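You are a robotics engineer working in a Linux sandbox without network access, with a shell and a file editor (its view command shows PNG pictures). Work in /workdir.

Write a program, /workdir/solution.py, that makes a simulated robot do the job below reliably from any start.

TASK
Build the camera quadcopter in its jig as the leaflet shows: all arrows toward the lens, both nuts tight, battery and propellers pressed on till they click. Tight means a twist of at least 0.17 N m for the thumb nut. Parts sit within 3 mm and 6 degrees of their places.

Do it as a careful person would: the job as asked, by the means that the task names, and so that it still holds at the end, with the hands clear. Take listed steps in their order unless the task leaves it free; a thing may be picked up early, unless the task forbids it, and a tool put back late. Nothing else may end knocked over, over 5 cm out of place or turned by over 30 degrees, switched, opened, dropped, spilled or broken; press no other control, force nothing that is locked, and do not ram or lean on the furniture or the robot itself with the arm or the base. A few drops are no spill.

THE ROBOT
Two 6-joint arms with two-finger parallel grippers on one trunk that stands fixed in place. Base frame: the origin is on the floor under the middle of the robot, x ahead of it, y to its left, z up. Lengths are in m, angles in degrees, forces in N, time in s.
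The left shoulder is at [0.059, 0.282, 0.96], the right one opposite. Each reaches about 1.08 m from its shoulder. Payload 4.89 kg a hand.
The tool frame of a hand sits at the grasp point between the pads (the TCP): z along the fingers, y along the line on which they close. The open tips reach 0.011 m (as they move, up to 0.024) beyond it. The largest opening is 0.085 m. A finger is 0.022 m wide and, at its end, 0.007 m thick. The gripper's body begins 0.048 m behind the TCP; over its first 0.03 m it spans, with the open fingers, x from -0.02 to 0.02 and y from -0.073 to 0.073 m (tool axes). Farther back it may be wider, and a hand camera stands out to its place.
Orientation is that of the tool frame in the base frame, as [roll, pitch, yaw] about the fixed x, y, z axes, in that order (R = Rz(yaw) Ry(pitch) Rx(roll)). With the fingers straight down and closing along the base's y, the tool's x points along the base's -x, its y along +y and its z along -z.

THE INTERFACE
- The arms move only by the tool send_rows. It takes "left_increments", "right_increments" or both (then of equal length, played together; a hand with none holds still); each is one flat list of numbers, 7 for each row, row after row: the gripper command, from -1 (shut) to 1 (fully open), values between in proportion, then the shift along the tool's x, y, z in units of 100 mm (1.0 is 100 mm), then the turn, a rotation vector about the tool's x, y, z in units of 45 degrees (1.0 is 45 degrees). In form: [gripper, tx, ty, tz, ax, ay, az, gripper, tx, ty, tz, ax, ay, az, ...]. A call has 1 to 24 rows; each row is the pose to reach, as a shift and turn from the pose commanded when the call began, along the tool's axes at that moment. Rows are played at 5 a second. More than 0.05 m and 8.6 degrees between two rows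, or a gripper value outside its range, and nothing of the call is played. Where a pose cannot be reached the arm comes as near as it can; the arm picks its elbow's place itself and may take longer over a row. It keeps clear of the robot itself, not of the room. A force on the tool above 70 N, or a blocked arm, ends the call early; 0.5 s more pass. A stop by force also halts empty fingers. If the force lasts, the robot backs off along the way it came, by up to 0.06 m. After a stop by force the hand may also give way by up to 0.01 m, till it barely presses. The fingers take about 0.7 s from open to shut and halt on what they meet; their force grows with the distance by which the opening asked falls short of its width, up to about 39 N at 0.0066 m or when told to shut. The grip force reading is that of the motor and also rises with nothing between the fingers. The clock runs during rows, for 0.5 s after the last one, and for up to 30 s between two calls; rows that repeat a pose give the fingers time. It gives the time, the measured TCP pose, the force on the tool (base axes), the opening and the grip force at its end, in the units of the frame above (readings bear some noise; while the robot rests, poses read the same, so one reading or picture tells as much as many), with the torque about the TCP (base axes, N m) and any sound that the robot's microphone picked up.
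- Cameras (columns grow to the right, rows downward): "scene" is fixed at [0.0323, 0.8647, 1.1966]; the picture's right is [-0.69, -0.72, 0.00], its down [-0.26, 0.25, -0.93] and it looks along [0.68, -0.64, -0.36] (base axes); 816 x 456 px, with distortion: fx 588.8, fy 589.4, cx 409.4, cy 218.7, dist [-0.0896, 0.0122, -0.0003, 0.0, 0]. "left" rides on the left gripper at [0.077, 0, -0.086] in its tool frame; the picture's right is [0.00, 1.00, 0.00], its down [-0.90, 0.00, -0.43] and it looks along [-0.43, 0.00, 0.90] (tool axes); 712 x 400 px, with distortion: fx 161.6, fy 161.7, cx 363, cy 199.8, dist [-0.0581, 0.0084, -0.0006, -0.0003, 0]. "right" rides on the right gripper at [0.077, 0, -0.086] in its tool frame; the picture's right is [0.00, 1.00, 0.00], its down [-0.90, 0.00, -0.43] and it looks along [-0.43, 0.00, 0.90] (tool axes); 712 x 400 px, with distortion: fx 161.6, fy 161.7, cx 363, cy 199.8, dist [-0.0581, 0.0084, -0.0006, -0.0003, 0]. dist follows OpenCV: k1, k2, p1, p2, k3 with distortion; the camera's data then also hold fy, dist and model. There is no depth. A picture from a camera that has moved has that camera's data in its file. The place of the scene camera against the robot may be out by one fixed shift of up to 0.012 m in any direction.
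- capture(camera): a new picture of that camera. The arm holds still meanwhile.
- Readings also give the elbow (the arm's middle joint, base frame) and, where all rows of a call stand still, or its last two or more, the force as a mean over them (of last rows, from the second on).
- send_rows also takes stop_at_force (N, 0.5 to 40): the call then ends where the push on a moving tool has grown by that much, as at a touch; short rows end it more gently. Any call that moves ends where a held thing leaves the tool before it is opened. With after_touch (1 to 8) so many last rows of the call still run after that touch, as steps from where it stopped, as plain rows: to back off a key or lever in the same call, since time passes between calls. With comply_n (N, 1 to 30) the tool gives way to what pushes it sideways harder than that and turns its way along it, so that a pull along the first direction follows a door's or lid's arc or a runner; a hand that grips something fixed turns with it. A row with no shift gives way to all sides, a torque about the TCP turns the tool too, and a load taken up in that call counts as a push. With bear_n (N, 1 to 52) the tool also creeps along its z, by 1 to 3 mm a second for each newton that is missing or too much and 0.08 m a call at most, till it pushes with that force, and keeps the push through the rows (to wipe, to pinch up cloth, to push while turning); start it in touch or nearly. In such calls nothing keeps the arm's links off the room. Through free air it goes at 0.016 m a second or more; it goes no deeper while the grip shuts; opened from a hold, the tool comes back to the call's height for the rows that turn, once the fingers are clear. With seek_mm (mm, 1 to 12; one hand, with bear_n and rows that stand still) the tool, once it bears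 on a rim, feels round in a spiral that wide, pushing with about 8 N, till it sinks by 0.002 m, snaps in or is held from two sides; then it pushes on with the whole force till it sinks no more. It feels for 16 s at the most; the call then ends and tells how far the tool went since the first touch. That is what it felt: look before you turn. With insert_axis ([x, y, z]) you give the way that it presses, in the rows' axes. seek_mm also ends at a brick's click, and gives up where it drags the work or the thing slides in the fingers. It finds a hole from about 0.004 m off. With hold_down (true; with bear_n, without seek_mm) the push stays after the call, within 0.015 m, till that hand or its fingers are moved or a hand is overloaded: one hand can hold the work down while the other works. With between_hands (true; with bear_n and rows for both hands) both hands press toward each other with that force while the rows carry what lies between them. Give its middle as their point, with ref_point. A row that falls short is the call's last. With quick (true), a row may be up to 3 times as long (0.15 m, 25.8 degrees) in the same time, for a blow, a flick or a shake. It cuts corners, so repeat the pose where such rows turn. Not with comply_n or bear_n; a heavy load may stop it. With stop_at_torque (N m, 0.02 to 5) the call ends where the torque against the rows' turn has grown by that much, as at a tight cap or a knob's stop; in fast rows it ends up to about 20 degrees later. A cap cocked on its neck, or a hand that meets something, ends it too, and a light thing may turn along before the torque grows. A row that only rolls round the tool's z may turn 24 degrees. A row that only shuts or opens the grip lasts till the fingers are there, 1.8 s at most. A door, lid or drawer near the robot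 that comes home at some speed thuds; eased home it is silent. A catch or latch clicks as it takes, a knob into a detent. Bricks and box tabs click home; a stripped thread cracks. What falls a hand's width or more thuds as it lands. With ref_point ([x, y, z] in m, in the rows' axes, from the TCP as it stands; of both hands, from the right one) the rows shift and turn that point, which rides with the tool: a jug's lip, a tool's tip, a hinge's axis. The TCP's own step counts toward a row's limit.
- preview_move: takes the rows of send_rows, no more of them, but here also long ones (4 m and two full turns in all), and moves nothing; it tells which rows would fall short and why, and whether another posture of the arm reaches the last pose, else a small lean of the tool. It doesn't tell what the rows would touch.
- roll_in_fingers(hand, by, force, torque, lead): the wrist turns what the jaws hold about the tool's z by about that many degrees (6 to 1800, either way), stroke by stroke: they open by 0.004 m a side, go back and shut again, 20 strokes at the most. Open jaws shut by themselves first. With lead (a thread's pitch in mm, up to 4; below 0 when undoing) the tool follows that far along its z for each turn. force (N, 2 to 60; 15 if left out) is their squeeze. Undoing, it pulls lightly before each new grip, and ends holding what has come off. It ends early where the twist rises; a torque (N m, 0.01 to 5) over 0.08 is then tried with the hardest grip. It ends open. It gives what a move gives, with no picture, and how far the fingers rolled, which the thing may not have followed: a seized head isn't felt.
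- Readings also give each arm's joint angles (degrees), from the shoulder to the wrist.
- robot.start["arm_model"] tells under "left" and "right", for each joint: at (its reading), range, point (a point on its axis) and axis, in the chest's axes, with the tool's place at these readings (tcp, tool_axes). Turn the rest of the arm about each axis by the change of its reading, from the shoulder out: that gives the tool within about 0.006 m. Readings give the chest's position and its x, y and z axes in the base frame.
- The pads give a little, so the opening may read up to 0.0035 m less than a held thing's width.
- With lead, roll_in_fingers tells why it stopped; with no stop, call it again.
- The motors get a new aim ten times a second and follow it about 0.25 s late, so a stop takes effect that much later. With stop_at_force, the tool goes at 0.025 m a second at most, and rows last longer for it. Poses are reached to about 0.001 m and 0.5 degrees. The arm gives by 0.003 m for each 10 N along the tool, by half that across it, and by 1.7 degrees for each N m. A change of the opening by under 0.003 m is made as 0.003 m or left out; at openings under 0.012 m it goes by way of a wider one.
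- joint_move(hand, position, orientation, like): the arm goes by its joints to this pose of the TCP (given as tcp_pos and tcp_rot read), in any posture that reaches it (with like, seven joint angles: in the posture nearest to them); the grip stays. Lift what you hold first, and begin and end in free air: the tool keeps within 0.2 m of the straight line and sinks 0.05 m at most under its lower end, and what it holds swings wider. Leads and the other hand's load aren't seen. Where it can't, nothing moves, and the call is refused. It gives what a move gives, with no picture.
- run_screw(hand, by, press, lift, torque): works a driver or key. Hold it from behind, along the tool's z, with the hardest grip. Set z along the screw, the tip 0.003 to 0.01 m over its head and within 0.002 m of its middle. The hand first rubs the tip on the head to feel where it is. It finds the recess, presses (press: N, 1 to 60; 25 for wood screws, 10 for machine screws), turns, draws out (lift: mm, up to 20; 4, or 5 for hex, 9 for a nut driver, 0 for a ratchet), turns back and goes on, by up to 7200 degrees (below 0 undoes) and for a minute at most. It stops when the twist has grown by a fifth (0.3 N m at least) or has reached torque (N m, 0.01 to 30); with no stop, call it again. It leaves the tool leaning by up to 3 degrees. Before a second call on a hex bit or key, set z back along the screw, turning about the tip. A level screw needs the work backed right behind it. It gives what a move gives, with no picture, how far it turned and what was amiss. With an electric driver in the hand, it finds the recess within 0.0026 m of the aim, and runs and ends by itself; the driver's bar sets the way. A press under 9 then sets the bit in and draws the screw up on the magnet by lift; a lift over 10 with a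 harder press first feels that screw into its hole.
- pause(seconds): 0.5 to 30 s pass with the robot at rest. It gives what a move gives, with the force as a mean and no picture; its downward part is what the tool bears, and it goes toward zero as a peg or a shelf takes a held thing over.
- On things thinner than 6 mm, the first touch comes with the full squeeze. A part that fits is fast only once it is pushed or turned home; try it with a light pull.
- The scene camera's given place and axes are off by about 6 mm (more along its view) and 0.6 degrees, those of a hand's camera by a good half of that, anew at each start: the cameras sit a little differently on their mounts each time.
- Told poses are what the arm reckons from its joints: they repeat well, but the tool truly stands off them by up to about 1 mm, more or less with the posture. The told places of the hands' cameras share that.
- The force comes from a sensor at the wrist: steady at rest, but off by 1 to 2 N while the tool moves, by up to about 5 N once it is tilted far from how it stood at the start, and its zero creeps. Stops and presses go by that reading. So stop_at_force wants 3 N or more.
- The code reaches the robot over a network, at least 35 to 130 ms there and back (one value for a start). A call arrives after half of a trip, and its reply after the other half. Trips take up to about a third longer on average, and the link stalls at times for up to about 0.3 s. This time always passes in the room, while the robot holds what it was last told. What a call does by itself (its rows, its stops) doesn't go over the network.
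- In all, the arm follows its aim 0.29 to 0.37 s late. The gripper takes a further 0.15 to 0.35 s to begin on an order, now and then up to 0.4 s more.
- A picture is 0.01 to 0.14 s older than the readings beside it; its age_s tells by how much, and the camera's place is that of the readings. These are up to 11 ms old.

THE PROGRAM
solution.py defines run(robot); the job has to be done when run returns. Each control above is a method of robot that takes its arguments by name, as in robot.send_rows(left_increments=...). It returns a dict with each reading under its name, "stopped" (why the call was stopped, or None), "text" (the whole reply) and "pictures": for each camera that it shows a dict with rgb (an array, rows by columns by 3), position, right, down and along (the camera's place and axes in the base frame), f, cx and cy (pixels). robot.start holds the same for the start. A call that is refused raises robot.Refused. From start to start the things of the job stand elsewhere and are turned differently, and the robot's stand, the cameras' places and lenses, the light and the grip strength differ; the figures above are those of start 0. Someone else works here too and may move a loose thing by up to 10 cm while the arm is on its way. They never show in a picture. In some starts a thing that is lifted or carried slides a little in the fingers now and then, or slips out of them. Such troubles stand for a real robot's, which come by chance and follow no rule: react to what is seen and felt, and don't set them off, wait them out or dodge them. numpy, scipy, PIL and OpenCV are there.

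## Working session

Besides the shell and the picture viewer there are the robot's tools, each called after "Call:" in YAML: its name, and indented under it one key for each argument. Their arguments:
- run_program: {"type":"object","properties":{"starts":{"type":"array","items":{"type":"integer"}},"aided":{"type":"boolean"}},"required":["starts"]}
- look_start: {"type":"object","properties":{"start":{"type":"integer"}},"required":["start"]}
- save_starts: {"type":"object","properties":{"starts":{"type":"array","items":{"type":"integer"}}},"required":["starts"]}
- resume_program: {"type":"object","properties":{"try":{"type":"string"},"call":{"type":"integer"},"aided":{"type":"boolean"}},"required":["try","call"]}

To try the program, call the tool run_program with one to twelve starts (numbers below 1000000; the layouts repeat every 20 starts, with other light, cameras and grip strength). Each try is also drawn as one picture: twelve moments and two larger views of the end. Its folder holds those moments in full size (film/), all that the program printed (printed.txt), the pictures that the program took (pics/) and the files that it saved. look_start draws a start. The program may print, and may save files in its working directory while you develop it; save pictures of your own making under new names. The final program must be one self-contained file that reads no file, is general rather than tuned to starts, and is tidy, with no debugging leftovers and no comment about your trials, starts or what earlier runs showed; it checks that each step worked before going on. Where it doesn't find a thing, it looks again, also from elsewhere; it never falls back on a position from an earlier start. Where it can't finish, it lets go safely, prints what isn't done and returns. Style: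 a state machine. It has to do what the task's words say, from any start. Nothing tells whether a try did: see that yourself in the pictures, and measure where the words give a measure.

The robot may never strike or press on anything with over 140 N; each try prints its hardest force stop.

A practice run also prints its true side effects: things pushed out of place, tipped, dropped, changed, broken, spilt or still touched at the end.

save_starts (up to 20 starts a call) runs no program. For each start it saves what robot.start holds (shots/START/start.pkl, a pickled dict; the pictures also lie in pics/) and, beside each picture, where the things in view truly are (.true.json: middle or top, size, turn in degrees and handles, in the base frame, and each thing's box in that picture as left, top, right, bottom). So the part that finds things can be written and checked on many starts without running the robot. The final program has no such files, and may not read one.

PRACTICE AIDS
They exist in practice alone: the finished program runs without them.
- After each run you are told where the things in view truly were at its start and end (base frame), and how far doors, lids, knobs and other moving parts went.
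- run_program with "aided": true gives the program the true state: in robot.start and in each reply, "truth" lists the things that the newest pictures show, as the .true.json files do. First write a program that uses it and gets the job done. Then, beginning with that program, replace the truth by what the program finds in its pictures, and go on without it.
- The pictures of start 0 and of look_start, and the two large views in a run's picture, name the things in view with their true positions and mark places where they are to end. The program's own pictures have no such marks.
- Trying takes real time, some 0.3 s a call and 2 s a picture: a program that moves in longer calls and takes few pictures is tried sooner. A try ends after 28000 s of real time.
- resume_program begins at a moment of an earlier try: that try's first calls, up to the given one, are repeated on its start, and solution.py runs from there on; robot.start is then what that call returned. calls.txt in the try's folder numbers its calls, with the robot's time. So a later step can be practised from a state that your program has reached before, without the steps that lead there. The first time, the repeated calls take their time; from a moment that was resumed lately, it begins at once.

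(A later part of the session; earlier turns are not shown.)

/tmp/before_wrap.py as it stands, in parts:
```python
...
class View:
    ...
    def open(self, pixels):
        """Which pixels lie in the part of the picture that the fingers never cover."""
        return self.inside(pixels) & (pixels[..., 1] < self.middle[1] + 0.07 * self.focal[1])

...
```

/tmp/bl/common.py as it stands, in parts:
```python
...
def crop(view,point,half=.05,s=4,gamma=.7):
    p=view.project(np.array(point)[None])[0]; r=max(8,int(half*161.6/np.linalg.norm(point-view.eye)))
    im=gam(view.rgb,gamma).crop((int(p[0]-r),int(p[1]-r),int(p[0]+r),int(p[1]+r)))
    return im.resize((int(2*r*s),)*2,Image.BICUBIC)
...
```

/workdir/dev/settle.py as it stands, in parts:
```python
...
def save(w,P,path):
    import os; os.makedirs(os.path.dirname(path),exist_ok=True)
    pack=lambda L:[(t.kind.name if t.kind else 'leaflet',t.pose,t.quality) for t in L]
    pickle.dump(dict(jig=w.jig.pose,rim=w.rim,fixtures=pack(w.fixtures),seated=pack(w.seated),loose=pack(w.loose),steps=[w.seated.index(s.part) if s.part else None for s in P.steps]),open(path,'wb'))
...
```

View /tmp/s0.png

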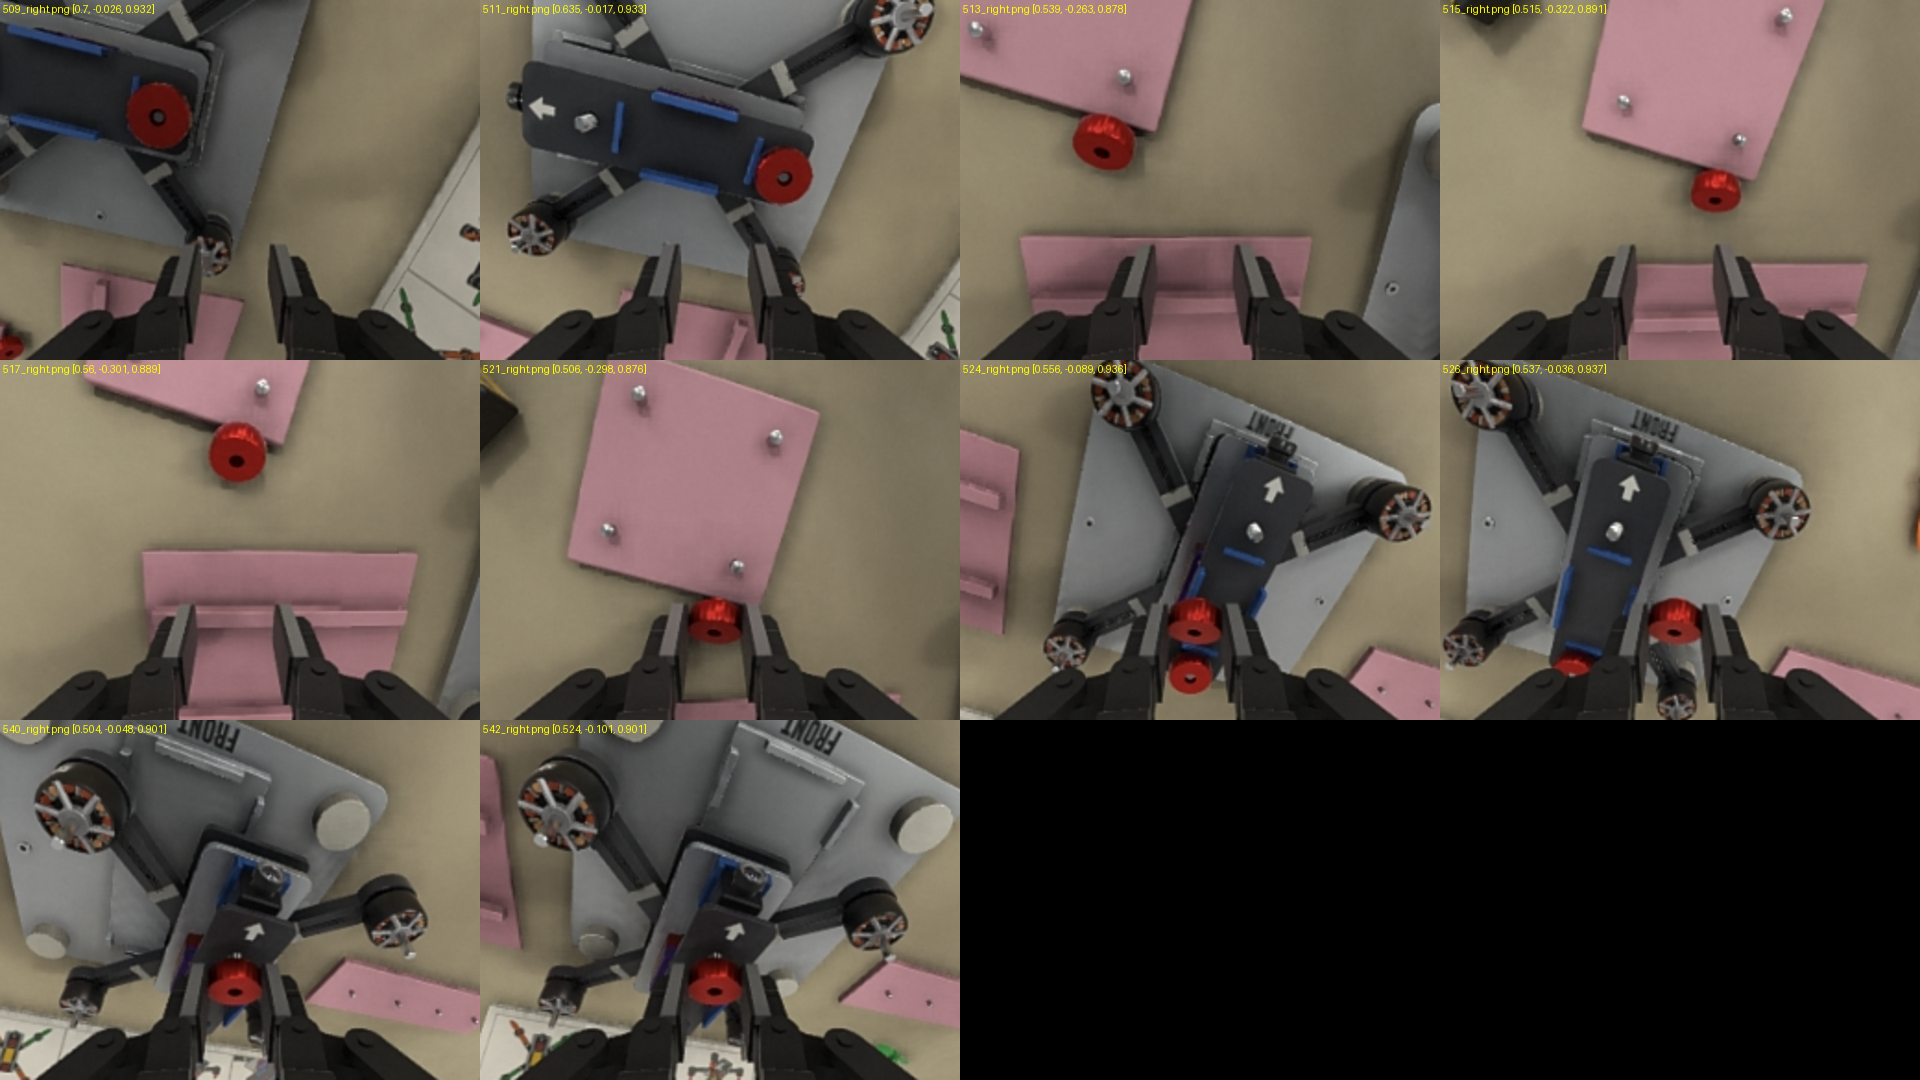

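```bash
cd /workdir; sed -n 2338,2747p solution.py
```

```text
class Job:
    """The state machine: each state does one thing, checks it, and returns the next state."""

    TIGHT = 0.21        # N m that a nut has to bear at the least
    SNUG = 0.26         # N m at which it is no longer run down in long strokes
    AMPLE = 0.32        # N m that it is turned to, if the pads hold
    SWING = 1.1 * MM    # how far a motor may stand aside of its place
    PATIENCE = 10       # setbacks borne without a part being fitted
    EFFORT = 45         # moves planned without a part being fitted

    def __init__(self, robot):
        self.robot, self.ear = robot, Ear()
        self.world = World([Hand(robot, side, self.ear) for side in ("left", "right")])
        self.planner = Planner(self.world)
        self.lookout = Lookout(self.world, self.planner)
        self.move = self.seat = self.seen = self.swing = None
        self.suspects, self.suspected = [], False
        self.surveyed = self.audited = self.mounted = self.fast = False
        self.progress = self.setbacks = self.efforts = self.searches = self.unfound = 0
        self.aims = self.fastenings = self.swings = self.put_downs = 0

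    def run(self, state):
        """Go from state to state. Whatever goes wrong in one, a refused call or an unreadable picture too, is a setback."""
        while state:
            try:
                state = state()
            except Exception as trouble:
                print(f"Setback in {state.__name__}: {trouble}")
                self.setbacks += 1
                state = self.recover if self.setbacks < self.PATIENCE else self.finish

    def survey(self):
        """Find the jig, learn the cameras' mounts, and find all that lies on the table."""
        world, views = self.world, []
        if not self.lookout.find_jig():
            raise Setback("the jig is not in sight")
        for hand in sorted(world.hands, key=lambda hand: np.linalg.norm(hand.base - world.jig.pose[:3, 3])):
            views += self.lookout.calibrate(hand, not views)
        self.lookout.map_table(views)
        self.surveyed = True
        self.lookout.scan_table(views, undisturbed=True)
        return self.choose

    def choose(self):
        """Plan the next move for the earliest stage of the leaflet that is still open."""
        self.efforts += 1
        self.ear.clicked = self.suspected = False
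        if self.ear.alarmed:
            self.ear.alarmed, self.suspects = False, [step for step in self.planner.steps if step.part and step.kind in PRESSES]
        if self.suspects and self.efforts < self.EFFORT:
            return self.recheck
        if not self.planner.due() or self.efforts > self.EFFORT:
            return self.finish
        if any(part.doubtful for part in self.world.loose):
            return self.examine
        if sum(map(self.lookout.missing, PARTS)) > self.unfound:
            return self.search
        self.move = move = self.planner.next_move()
        if not move:
            return self.search
        if move.taking is move.leaving:
            self.seat = move.leaving.pose
            self.mount()
            return self.verify
        if move.step and move.step.covers and not self.audited:
            return self.audit
        if (move.part, move.hand) not in self.planner.seen:
            return self.inspect
        return self.drag if move.taking.grip in DRAGS else self.take

    def audit(self):
        """Before a plate goes over them, see that the parts which lie open on their seats have not been knocked off."""
        hand = self.move.hand
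        for step in self.move.step.covers:
            part = step.part
            views = self.lookout.close_views(hand, part, facing(part.centre - hand.base), 2)
            if len(views) < 2:
                continue
            seat, pose, match = self.lookout.measure_fit(step, views, part, part.pose)
            if match < max(FAINT, 0.55 * part.quality) or not step.holds(pose, seat):
                self.reopen(step).doubtful = True
                raise Setback(f"the {part.kind.name} is no longer on its seat")
        self.audited = True
        return self.choose

    def recheck(self):
        """A push fit was heard to come off, but not which one: each of them is looked at and pressed once more."""
        step = self.suspects.pop()
        self.reopen(step)
        self.move = self.planner.staying(step)
        if not self.move:
            return self.choose
        self.seat, self.suspected = self.move.leaving.pose, True
        self.mount()
        return self.verify

    def reopen(self, step):
        """Count a step as open again, and its part as loose. Gives the part."""
        part, step.part = step.part, None
        self.world.seated.remove(part)
        self.world.loose.append(part)
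        return part

    def examine(self):
        """Make sure of a part that has fallen or toppled, or that showed badly from afar."""
        self.planner.seen.clear()
        self.lookout.examine(next(part for part in self.world.loose if part.doubtful))
        return self.choose

    def search(self):
        """With a part lost or no move in sight, go over the whole table again, from other places than before."""
        self.searches += 1
        if self.searches > 4:
            return self.finish
        self.lookout.look_everywhere((0.06, -0.05, 0.02, -0.02)[self.searches - 1])
        self.planner.seen, self.unfound = set(), sum(map(self.lookout.missing, PARTS))
        return self.choose

    def inspect(self):
        """See from near by that the part is still there, and just how it lies."""
        hand, part = self.move.hand, self.move.part
        hand.opening = self.move.taking.opening
        if self.lookout.inspect(hand, part, upright(self.move.taking.tool)):
            self.planner.seen.add((part, hand))
        return self.choose

    def take(self):
        """Grip the part and lift it clear."""
        hand, part, taking = self.move.hand, self.move.part, self.move.taking
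        self.planner.seen, self.planner.misfit, self.audited, self.aims, self.put_downs = set(), None, False, 0, 0
        hand.opening, way = taking.opening, taking.tool[:3, 2]
        self.planner.balked.append(taking.tool)
        self.world.travel(hand, shifted(taking.tool, -APPROACH * way), settle=2)
        hand.feel(taking.tool, way, 4 * MM, 4)
        if hand.short_of(taking.tool, way) > 2.5 * MM:
            raise Setback(f"the fingers met something on their way to the {part.kind.name}")
        hand.set_opening(0)
        if abs(hand.width - taking.grip.width) > 2.5 * MM:
            raise Setback(f"the fingers did not close on the {part.kind.name} as they should")
        aside = difference(inverse(hand.pose) @ taking.tool, np.eye(4)) * [1, 0, 1, 0, 1, 0]
        hand.load, hand.held_width = part, hand.width
        hand.hold = nudged(np.eye(4), aside) @ inverse(taking.grip.tool)
        self.lookout.learn_hold(hand, tilt(part.pose) < 1)
        rise = max(0.022, self.world.headroom(part, shifted(part.pose, self.move.escape)) + 6 * MM)
        for shift in filter(np.any, (self.move.escape, rise * Z)):
            start = hand.pose
            if hand.feel(shifted(start, shift), unit(shift), 5 * MM, 6):
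                hand.feel(start, -unit(shift), 2 * MM, 6)
                self.let_go(taking.opening)
                raise Setback(f"the {part.kind.name} did not come up freely")
        self.planner.balked.pop()
        return self.aim if self.move.step else self.set_down

    def drag(self):
        """Draw a part that can't be gripped where it lies into the open, with the fingertips on its top."""
        hand, part, start = self.move.hand, self.move.part, self.move.taking.tool
        shift = self.move.leaving.pose[:3, 3] - part.pose[:3, 3]
        self.audited, part.doubtful, hand.opening = False, True, 0
        self.world.travel(hand, shifted(start, 0.02 * Z), settle=2)
        if hand.feel(shifted(start, -8 * MM * Z), -Z, 1.5 * MM, 3):
            for _ in range(int(np.linalg.norm(shift) / 0.012) + 1):
                hand.wipe(0.012 * unit(shift))
                if np.linalg.norm(hand.force[:2]) > 8:
                    break
            part.pose = shifted(part.pose, (hand.pose - start)[:3, 3] * [1, 1, 0])
        hand.back_off(0.03)
        return self.choose

    def let_go(self, opening):
        hand = self.move.hand
        hand.load = None
        if hand.opening < opening:
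            hand.set_opening(opening)
        hand.back_off(0.03)

    def set_down(self):
        """Stand the held part on the free place chosen for it."""
        hand, part, leaving = self.move.hand, self.move.part, self.move.leaving
        self.world.travel(hand, shifted(self.planner.lowered(self.move), 0.022 * Z), settle=2)
        self.lookout.watch_hold(hand, [hand.look().balance(self.world.jig.pose)])
        goal = self.planner.lowered(self.move)
        hand.feel(shifted(goal, -4 * MM * Z), -Z, 2 * MM, 3.5)
        if hand.short_of(goal, -Z) > 3 * MM:
            hand.feel(shifted(goal, -4 * MM * Z), -Z, MM, 6)
        high = hand.short_of(goal, -Z) > 4 * MM
        if high and self.put_downs < 2:
            hand.feel(shifted(hand.pose, 0.02 * Z), Z, 5 * MM, 10)
            raise Setback(f"the {part.kind.name} does not get down to the table here")
        pose = goal @ hand.hold
        part.doubtful = high or max(tilt(part.pose), 10 * tilt(pose)) > ASKEW
        rotation = align(pose[:3, :3] @ part.model.settled(-pose[2, :3]), -Z) @ pose[:3, :3]
        part.pose = shifted(lying(part.model, rotation), np.r_[apply(pose, part.model.centre)[:2], self.world.table])
        self.let_go(leaving.opening)
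        return self.choose

    def aim(self):
        """Carry the part to its seat, and measure the two against each other."""
        hand, part, step = self.move.hand, self.move.part, self.move.step
        self.aims += 1
        views = self.lookout.views_beside(hand, shifted(self.move.leaving.pose @ inverse(hand.hold), (step.entry + 6 * MM) * Z))
        self.lookout.watch_hold(hand, views)
        if not self.planner.allows(self.move, self.move.leaving.pose @ inverse(hand.hold)):
            raise Setback(f"the {part.kind.name} has slid too far in the fingers")
        self.seat = self.lookout.measure_seat(step, views, part, lambda view: view.tool @ hand.hold, 0.17) @ self.move.leaving.pose
        return self.insert

    def insert(self):
        """Lower the part over its guides, feeling for them where it is stopped short."""
        hand, part, step = self.move.hand, self.move.part, self.move.step
        goal = self.seat @ inverse(hand.hold)
        above = shifted(goal, (step.entry + 5 * MM) * Z)
        self.world.go(hand, above)
        line, sought = goal, np.inf
        while True:
            hand.feel(shifted(line, -step.sink * Z), -Z, 1.5 * MM, 4)
            if step.rest < hand.short_of(goal, -Z) < step.rest + 5.5 * MM:
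                hand.feel(shifted(line, -step.sink * Z), -Z, 0.7 * MM, 7)
            short = hand.short_of(goal, -Z)
            if short < step.rest:
                self.mount()
                return self.release if self.fast else self.screw if part.kind is NUT else self.push
            if short > min(sought - 2 * MM, step.entry + 2.5 * MM):
                break
            hand.seek(3)
            if angle_between(hand.pose[:3, 2], goal[:3, 2]) > 3:
                break    # the hand has only tipped over the place where the part is caught
            line, sought = shifted(hand.pose, -hand.short_of(goal, -Z) * Z), short
        hand.feel(shifted(hand.pose, (hand.short_of(above, Z) + 8 * MM) * Z), Z, 5 * MM, 15)
        if self.aims > 1:
            raise Setback(f"the {part.kind.name} does not go onto its seat")
        return self.aim

    def mount(self):
        """From now on the part is on its seat, and is never lifted again: it might take the rest along."""
        part = self.move.part
        part.pose, self.move.hand.load, self.mounted = self.seat, None, True
        self.fast, self.fastenings, self.swings = part.kind is not NUT and part.kind not in PRESSES, 0, 0

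    def push(self):
        """Push the part down its seat while it is still in the fingers, for it to click home."""
        hand = self.move.hand
        if not self.ear.clicked:
            hand.bear(26)
        return self.release

    def screw(self):
        """Run the nut down its stud till it begins to bear."""
        hand = self.move.hand
        spot = np.r_[hand.pose[:2, 3], self.seat[2, 3] + 8.3 * MM + tip_reach(24 * MM)]
        for _ in range(10):
            why = str(hand.read(self.robot.roll_in_fingers(hand=hand.side, by=420, lead=1, torque=self.SNUG))["stopped"])
            hand.opening = max(hand.width, 30 * MM)
            if "nothing" in why:
                break
            if "torque" in why:
                hand.move(hand.posed(spot, -Z, np.clip(hand.roll(hand.pose) - 25, -160, 85)))
                return self.tighten
            if np.linalg.norm(hand.pose[:3, 3] - spot) > 0.8 * MM:
                hand.move(frame(hand.pose[:3, :3], spot))
        return self.release

    def tighten(self):
        """Turn the nut on in small steps, reading its twist at rest. The pads bite on its corners and slide over its flats."""
        hand, idle, twists = self.move.hand, [], [0.0]
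        for _ in range(3):
            hand.read(self.robot.pause(seconds=0.5))
            idle.append(hand.twist)
        hand.set_opening(0)
        while len(twists) < 18 and np.mean(twists[-2:]) < self.AMPLE:
            hand.send([frame(turn(Z, 4.5))] * 2)
            twists.append(hand.twist - np.mean(idle))
        self.fast = max(twists) > self.TIGHT
        return self.release

    def release(self):
        """Let go of the part on its seat."""
        self.let_go(max(self.move.leaving.opening, self.move.hand.width + 3 * MM * (self.move.part.kind is NUT)))
        return self.verify

    def verify(self):
        """See that the part is on its seat, and fast if it has to be. If it isn't there, it counts as loose again."""
        hand, part, step = self.move.hand, self.move.part, self.move.step
        views = self.lookout.close_views(hand, part, upright(hand.pose), 2)
        if not views:
            raise Setback(f"the {hand.side} camera can't get near the {part.kind.name}")
        self.seat, pose, part.quality = self.lookout.measure_fit(step, views, part, self.move.leaving.pose)
        self.seen = pose
        if step.carrier and self.ear.clicked and self.swings < 2:
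            self.swing, self.swings = self.lookout.measure_swing(step, views, part, self.seat), self.swings + 1
            if np.linalg.norm(self.swing) > self.SWING:
                return self.regrip
        if part.kind in PRESSES and self.ear.clicked or part.kind is NUT and self.fast:
            return self.record
        if part.quality < FAINT:
            self.mounted = False
            self.world.loose.remove(part)
            self.lookout.look_round(hand, part.centre)
            raise Setback(f"the {part.kind.name} is not to be seen on its seat")
        if step.holds(pose, self.seat):
            self.fastenings += 1
            if self.fast:
                return self.record
            if self.fastenings < 3:
                return self.regrip if part.kind is NUT else self.press
            if part.kind is NUT and pose[2, 3] < self.seat[2, 3] + 4 * MM:
                print("A thumb nut is on its thread, but does not take up the twist.")
                return self.finish
            self.planner.misfit, part.doubtful = part, True
        part.pose, self.mounted = pose, False
        raise Setback(f"the {part.kind.name} has not gone home on its seat")

    def regrip(self):
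        """Bring the open fingers down round a nut on its stud, or round a propeller's hub on its shaft."""
        hand, part, grip = self.move.hand, self.move.part, self.move.leaving.grip
        hand.opening, goal = grip.width + 7.5 * MM, self.seat @ grip.tool
        way = goal[:3, 2]
        self.world.go(hand, shifted(goal, -0.025 * way), settle=2)
        if hand.feel(goal, way, 3 * MM, 4) and hand.short_of(goal, way) > 3 * MM:
            raise Setback(f"the fingers met something on their way to the {part.kind.name}")
        return self.screw if part.kind is NUT else self.straighten

    def straighten(self):
        """Swing an arm back to the middle of its play, by the hub of its propeller; hub and hand both give a little."""
        hand, way = self.move.hand, -unit(self.swing)
        goal = shifted(self.seat @ self.move.leaving.grip.tool, 0.4 * MM * way - self.swing)
        hand.set_opening(0)
        if not hand.feel(goal, way, MM, 12):
            hand.nudge(way * np.clip(hand.short_of(goal, way), 0, 1.5 * MM))
        return self.release

    def press(self):
        """Press the part home with the fingertips, till it clicks."""
        hand, part, planner = self.move.hand, self.move.part, self.planner
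        poses = [(self.seat @ frame(turn(Z, yaw)), 0) for yaw in part.kind.spins]
        accesses = planner.reachable(PRESSES[part.kind], poses, 0.02, [hand])
        for access in accesses:
            access.cost += access.grip.cost + angle_between(access.tool[:3, 0], hand.pose[:3, 0]) / 90
        pressing = min(accesses, key=lambda access: access.cost, default=None)
        if not pressing:
            raise Setback(f"the {part.kind.name} can't be pressed from here")
        hand.opening = pressing.grip.width
        self.world.go(hand, shifted(pressing.tool, 0.016 * Z), settle=2)
        hand.feel(shifted(pressing.tool, -3 * MM * Z), -Z, 1.5 * MM, 4)
        lie = inverse(self.seat) @ self.seen
        tipped = abs(lie[0, 2]) > np.radians(1.5)
        if part.kind is BATTERY and (tipped or lie[2, 3] < 1.2 * MM):
            # It is past its clips, so one of its ends is caught on an end stop: draw it off.
            hand.nudge(1.5 * MM * np.sign(lie[0, 2] if tipped else -lie[0, 3]) * self.seat[:3, 0] - MM * Z)
        for force in (26, 38):
            if not self.ear.clicked:
                hand.bear(force)
        hand.move(shifted(pressing.tool, 0.02 * Z))
        self.ear.clicked |= self.suspected
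        return self.verify

    def record(self):
        """Count the step as done."""
        part, step = self.move.part, self.move.step
        part.pose, step.part, self.mounted, self.ear.clicked = self.move.leaving.pose, part, False, False
        self.world.loose.remove(part)
        self.world.seated.append(part)
        if len(self.world.seated) > self.progress:
            self.progress, self.setbacks, self.efforts, self.searches = len(self.world.seated), 0, 0, 0
        return self.choose

    def recover(self):
        """After a setback: put down what is held, or get the fingers clear and see what has become of the part."""
        self.planner.seen, self.unfound = set(), 0
        if not self.surveyed:
            return self.survey
        if not self.move:
            return self.choose
        hand, part, world = self.move.hand, self.move.part, self.world
        hand.read(self.robot.pause(seconds=1))
        if hand.load and hand.gripping():
            self.put_downs += 1
            elsewhere = self.put_downs < 3 and self.planner.putting_down(self.move)
            if elsewhere:
                self.move = elsewhere
                return self.set_down
            hand.feel(shifted(hand.pose, (world.table - hand.pose[2, 3]) * Z), -Z, 4 * MM, 4)
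        lost, hand.load = hand.load, None
        if lost:
            self.lookout.follow_fall(part, hand.pose @ hand.hold)
        if hand.opening == 0:
            hand.set_opening(max(hand.width + 5 * MM, self.move.taking.opening))
        if hand.pose[2, 3] < world.table + 0.12:
            hand.back_off(0.03)
        if lost:
            self.lookout.look_round(hand, hand.pose[:3, 3])
        return self.verify if self.mounted else self.choose

    def finish(self):
        """Put down what is still held, take the hands away, and say what is left undone."""
        world = self.world
        for hand in world.hands if world.jig else ():
            try:
                if hand.load and self.recover() == self.set_down:
                    self.set_down()
                world.park(hand)
            except Exception as trouble:
                print(f"The {hand.side} hand stays where it is: {trouble}")
        undone = [step.kind.name for step in self.planner.steps if not step.part]
        print("Not fitted: " + ", ".join(undone) if undone else "The quadcopter is built.")


def run(robot):
    job = Job(robot)
    job.run(job.survey)
```

```bash
cd /workdir; cat > /tmp/endsheet2.py <<'E'
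import sys,glob,json,numpy as np
from PIL import Image,ImageDraw
from scipy import ndimage as ni
def sheet(starts,out):
    o=Image.new('RGB',(1920,480*((len(starts)+3)//4)))
    for k,s in enumerate(starts):
        d=glob.glob(f'/workdir/runs/04[78]_start{s}/')[0]
        best=None
        for f in sorted(glob.glob(d+'pics/*.png'))[-2:]:
            im=Image.open(f).convert('RGB'); a=np.asarray(im).astype(int)
            m=(a[...,0]>2.2*a[...,1])&(a[...,0]>2.2*a[...,2])&(a[...,0]>70)
            m=ni.binary_opening(m,iterations=2)
            if m.sum() and (not best or m.sum()>best[0]): best=(m.sum(),im,np.argwhere(m).mean(0),f)
        _,im,(y,x),f=best
        x=np.clip(x,200,512)
        t=im.crop((int(x-200),0,int(x+200),400)).resize((480,480),Image.BICUBIC)
        ImageDraw.Draw(t).text((3,3),f'{s} '+f.split('/')[-1],fill='yellow'); o.paste(t,(480*(k%4),480*(k//4)))
    o.save(out)
sheet([245,246,247,248,250,251,252,244],'/tmp/a.png')
sheet([239,240,242,243],'/tmp/b.png')
E
python3 /tmp/endsheet2.py; for s in 237 238 239 240 241 242 243 244 245 246 247 248 250 251 252; do echo "== $s"; cat runs/04[78]_start$s/printed.txt; echo; done
```

```text
== 237
Setback in aim: the thumb nut slipped out of the fingers
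The quadcopter is built.

== 238
The quadcopter is built.

== 239
The quadcopter is built.

== 240
Setback in aim: the motor arm slipped out of the fingers
Setback in take: the motor arm slipped out of the fingers
Setback in insert: the clamp plate slipped out of the fingers
The quadcopter is built.

== 241
The quadcopter is built.

== 242
The quadcopter is built.

== 243
The quadcopter is built.

== 244
Setback in aim: the motor arm slipped out of the fingers
The quadcopter is built.

== 245
The quadcopter is built.

== 246
Setback in aim: the clamp plate slipped out of the fingers
Setback in set_down: the thumb nut slipped out of the fingers
The quadcopter is built.

== 247
The quadcopter is built.

== 248
The quadcopter is built.

== 250
Setback in aim: the green propeller slipped out of the fingers
The quadcopter is built.

== 251
The quadcopter is built.

== 252
Setback in take: the motor arm slipped out of the fingers
Setback in aim: the green propeller slipped out of the fingers
The quadcopter is built.
```

View /tmp/a.png

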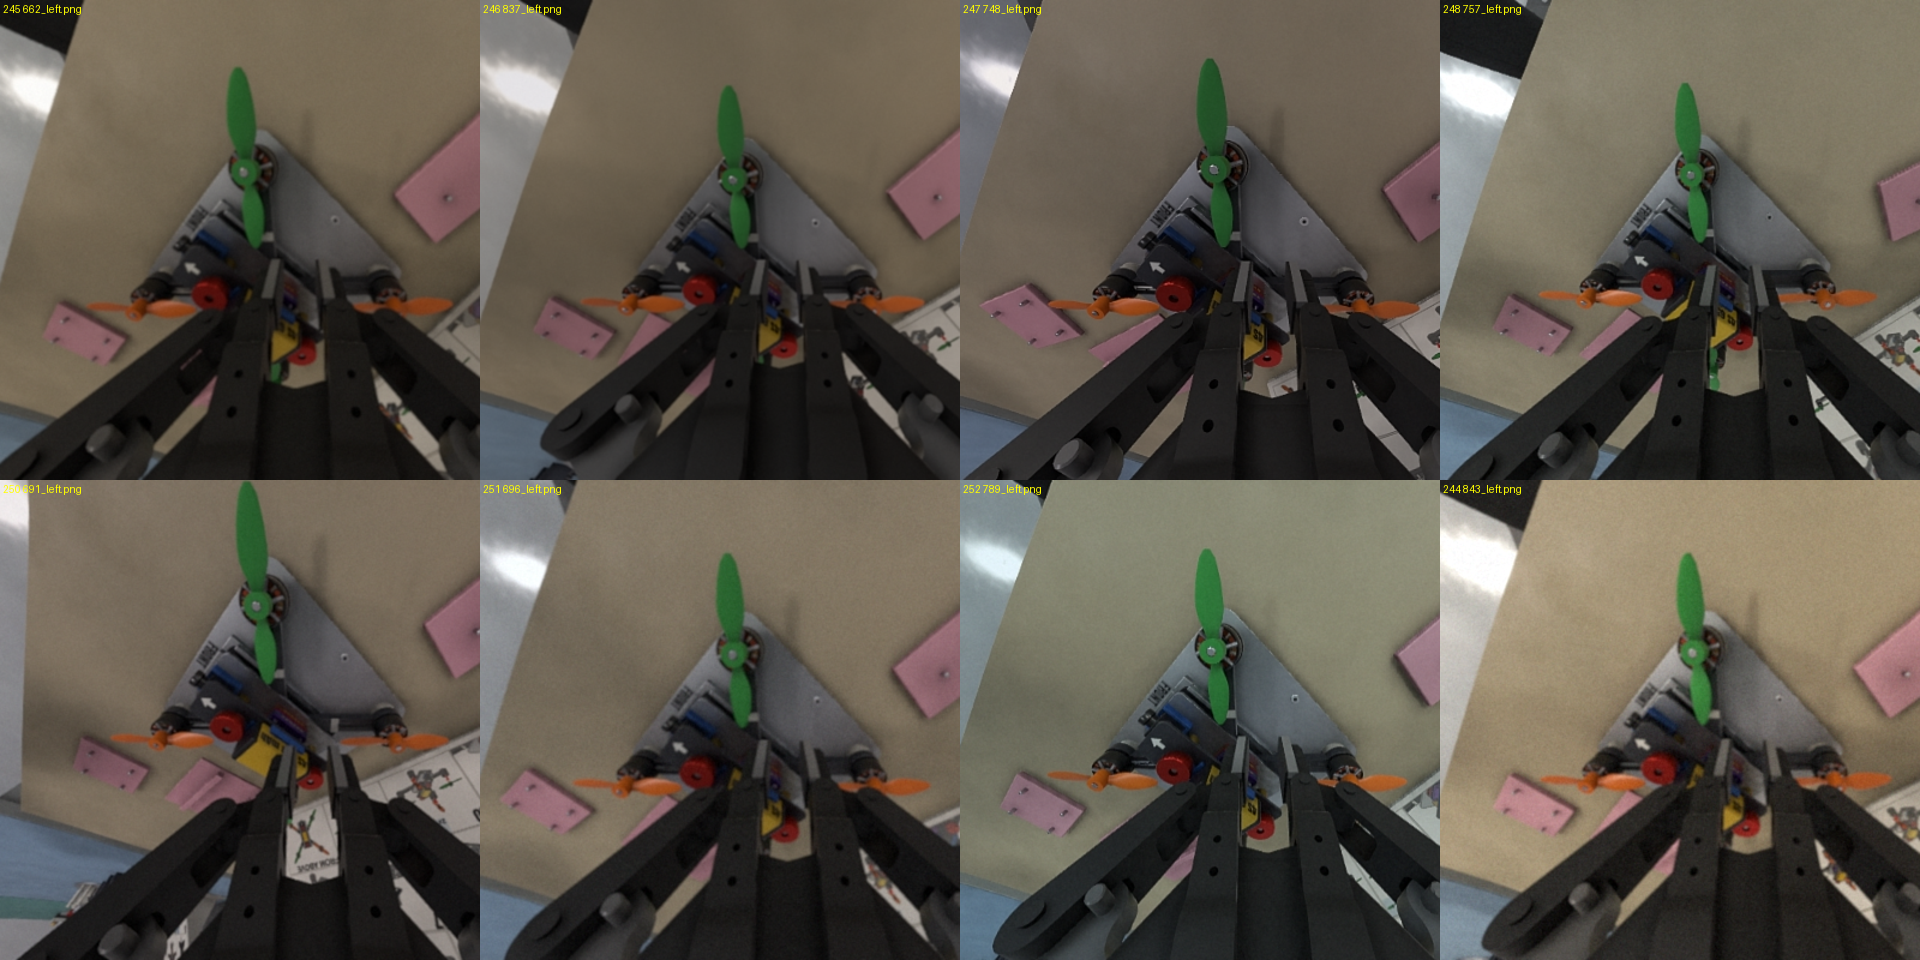

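View /tmp/b.png

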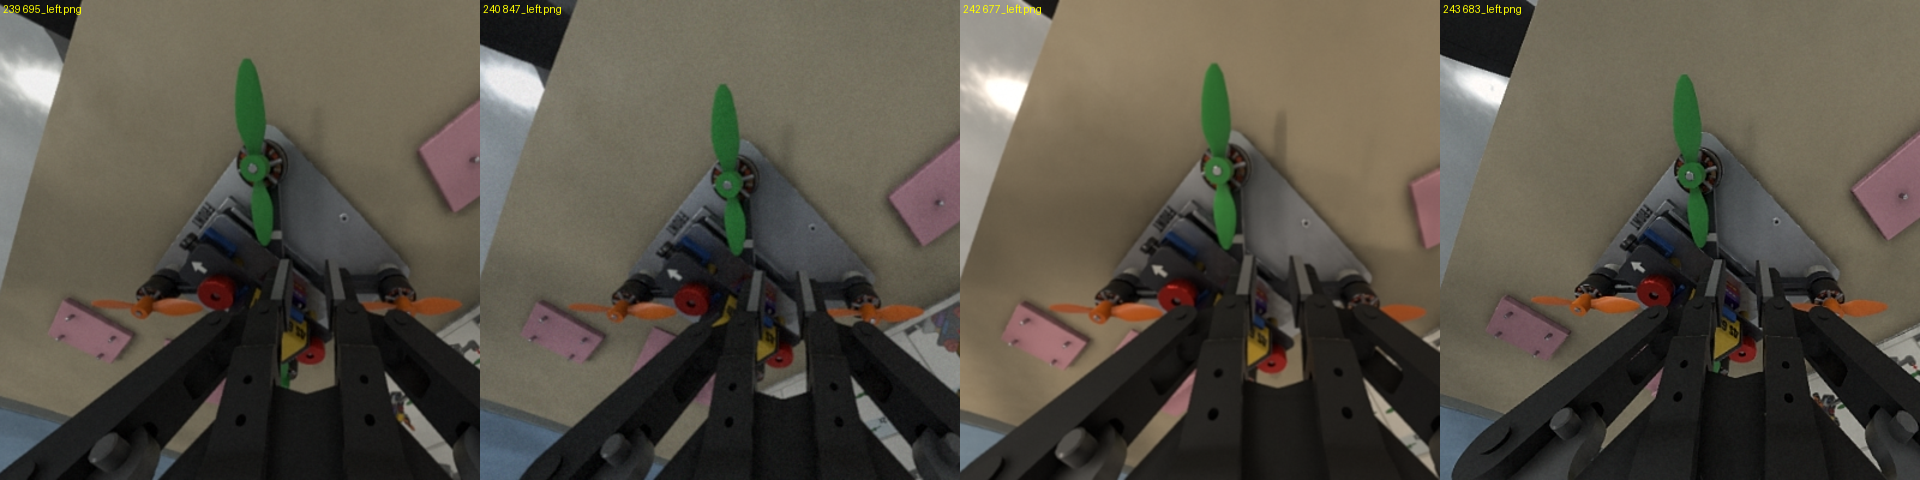

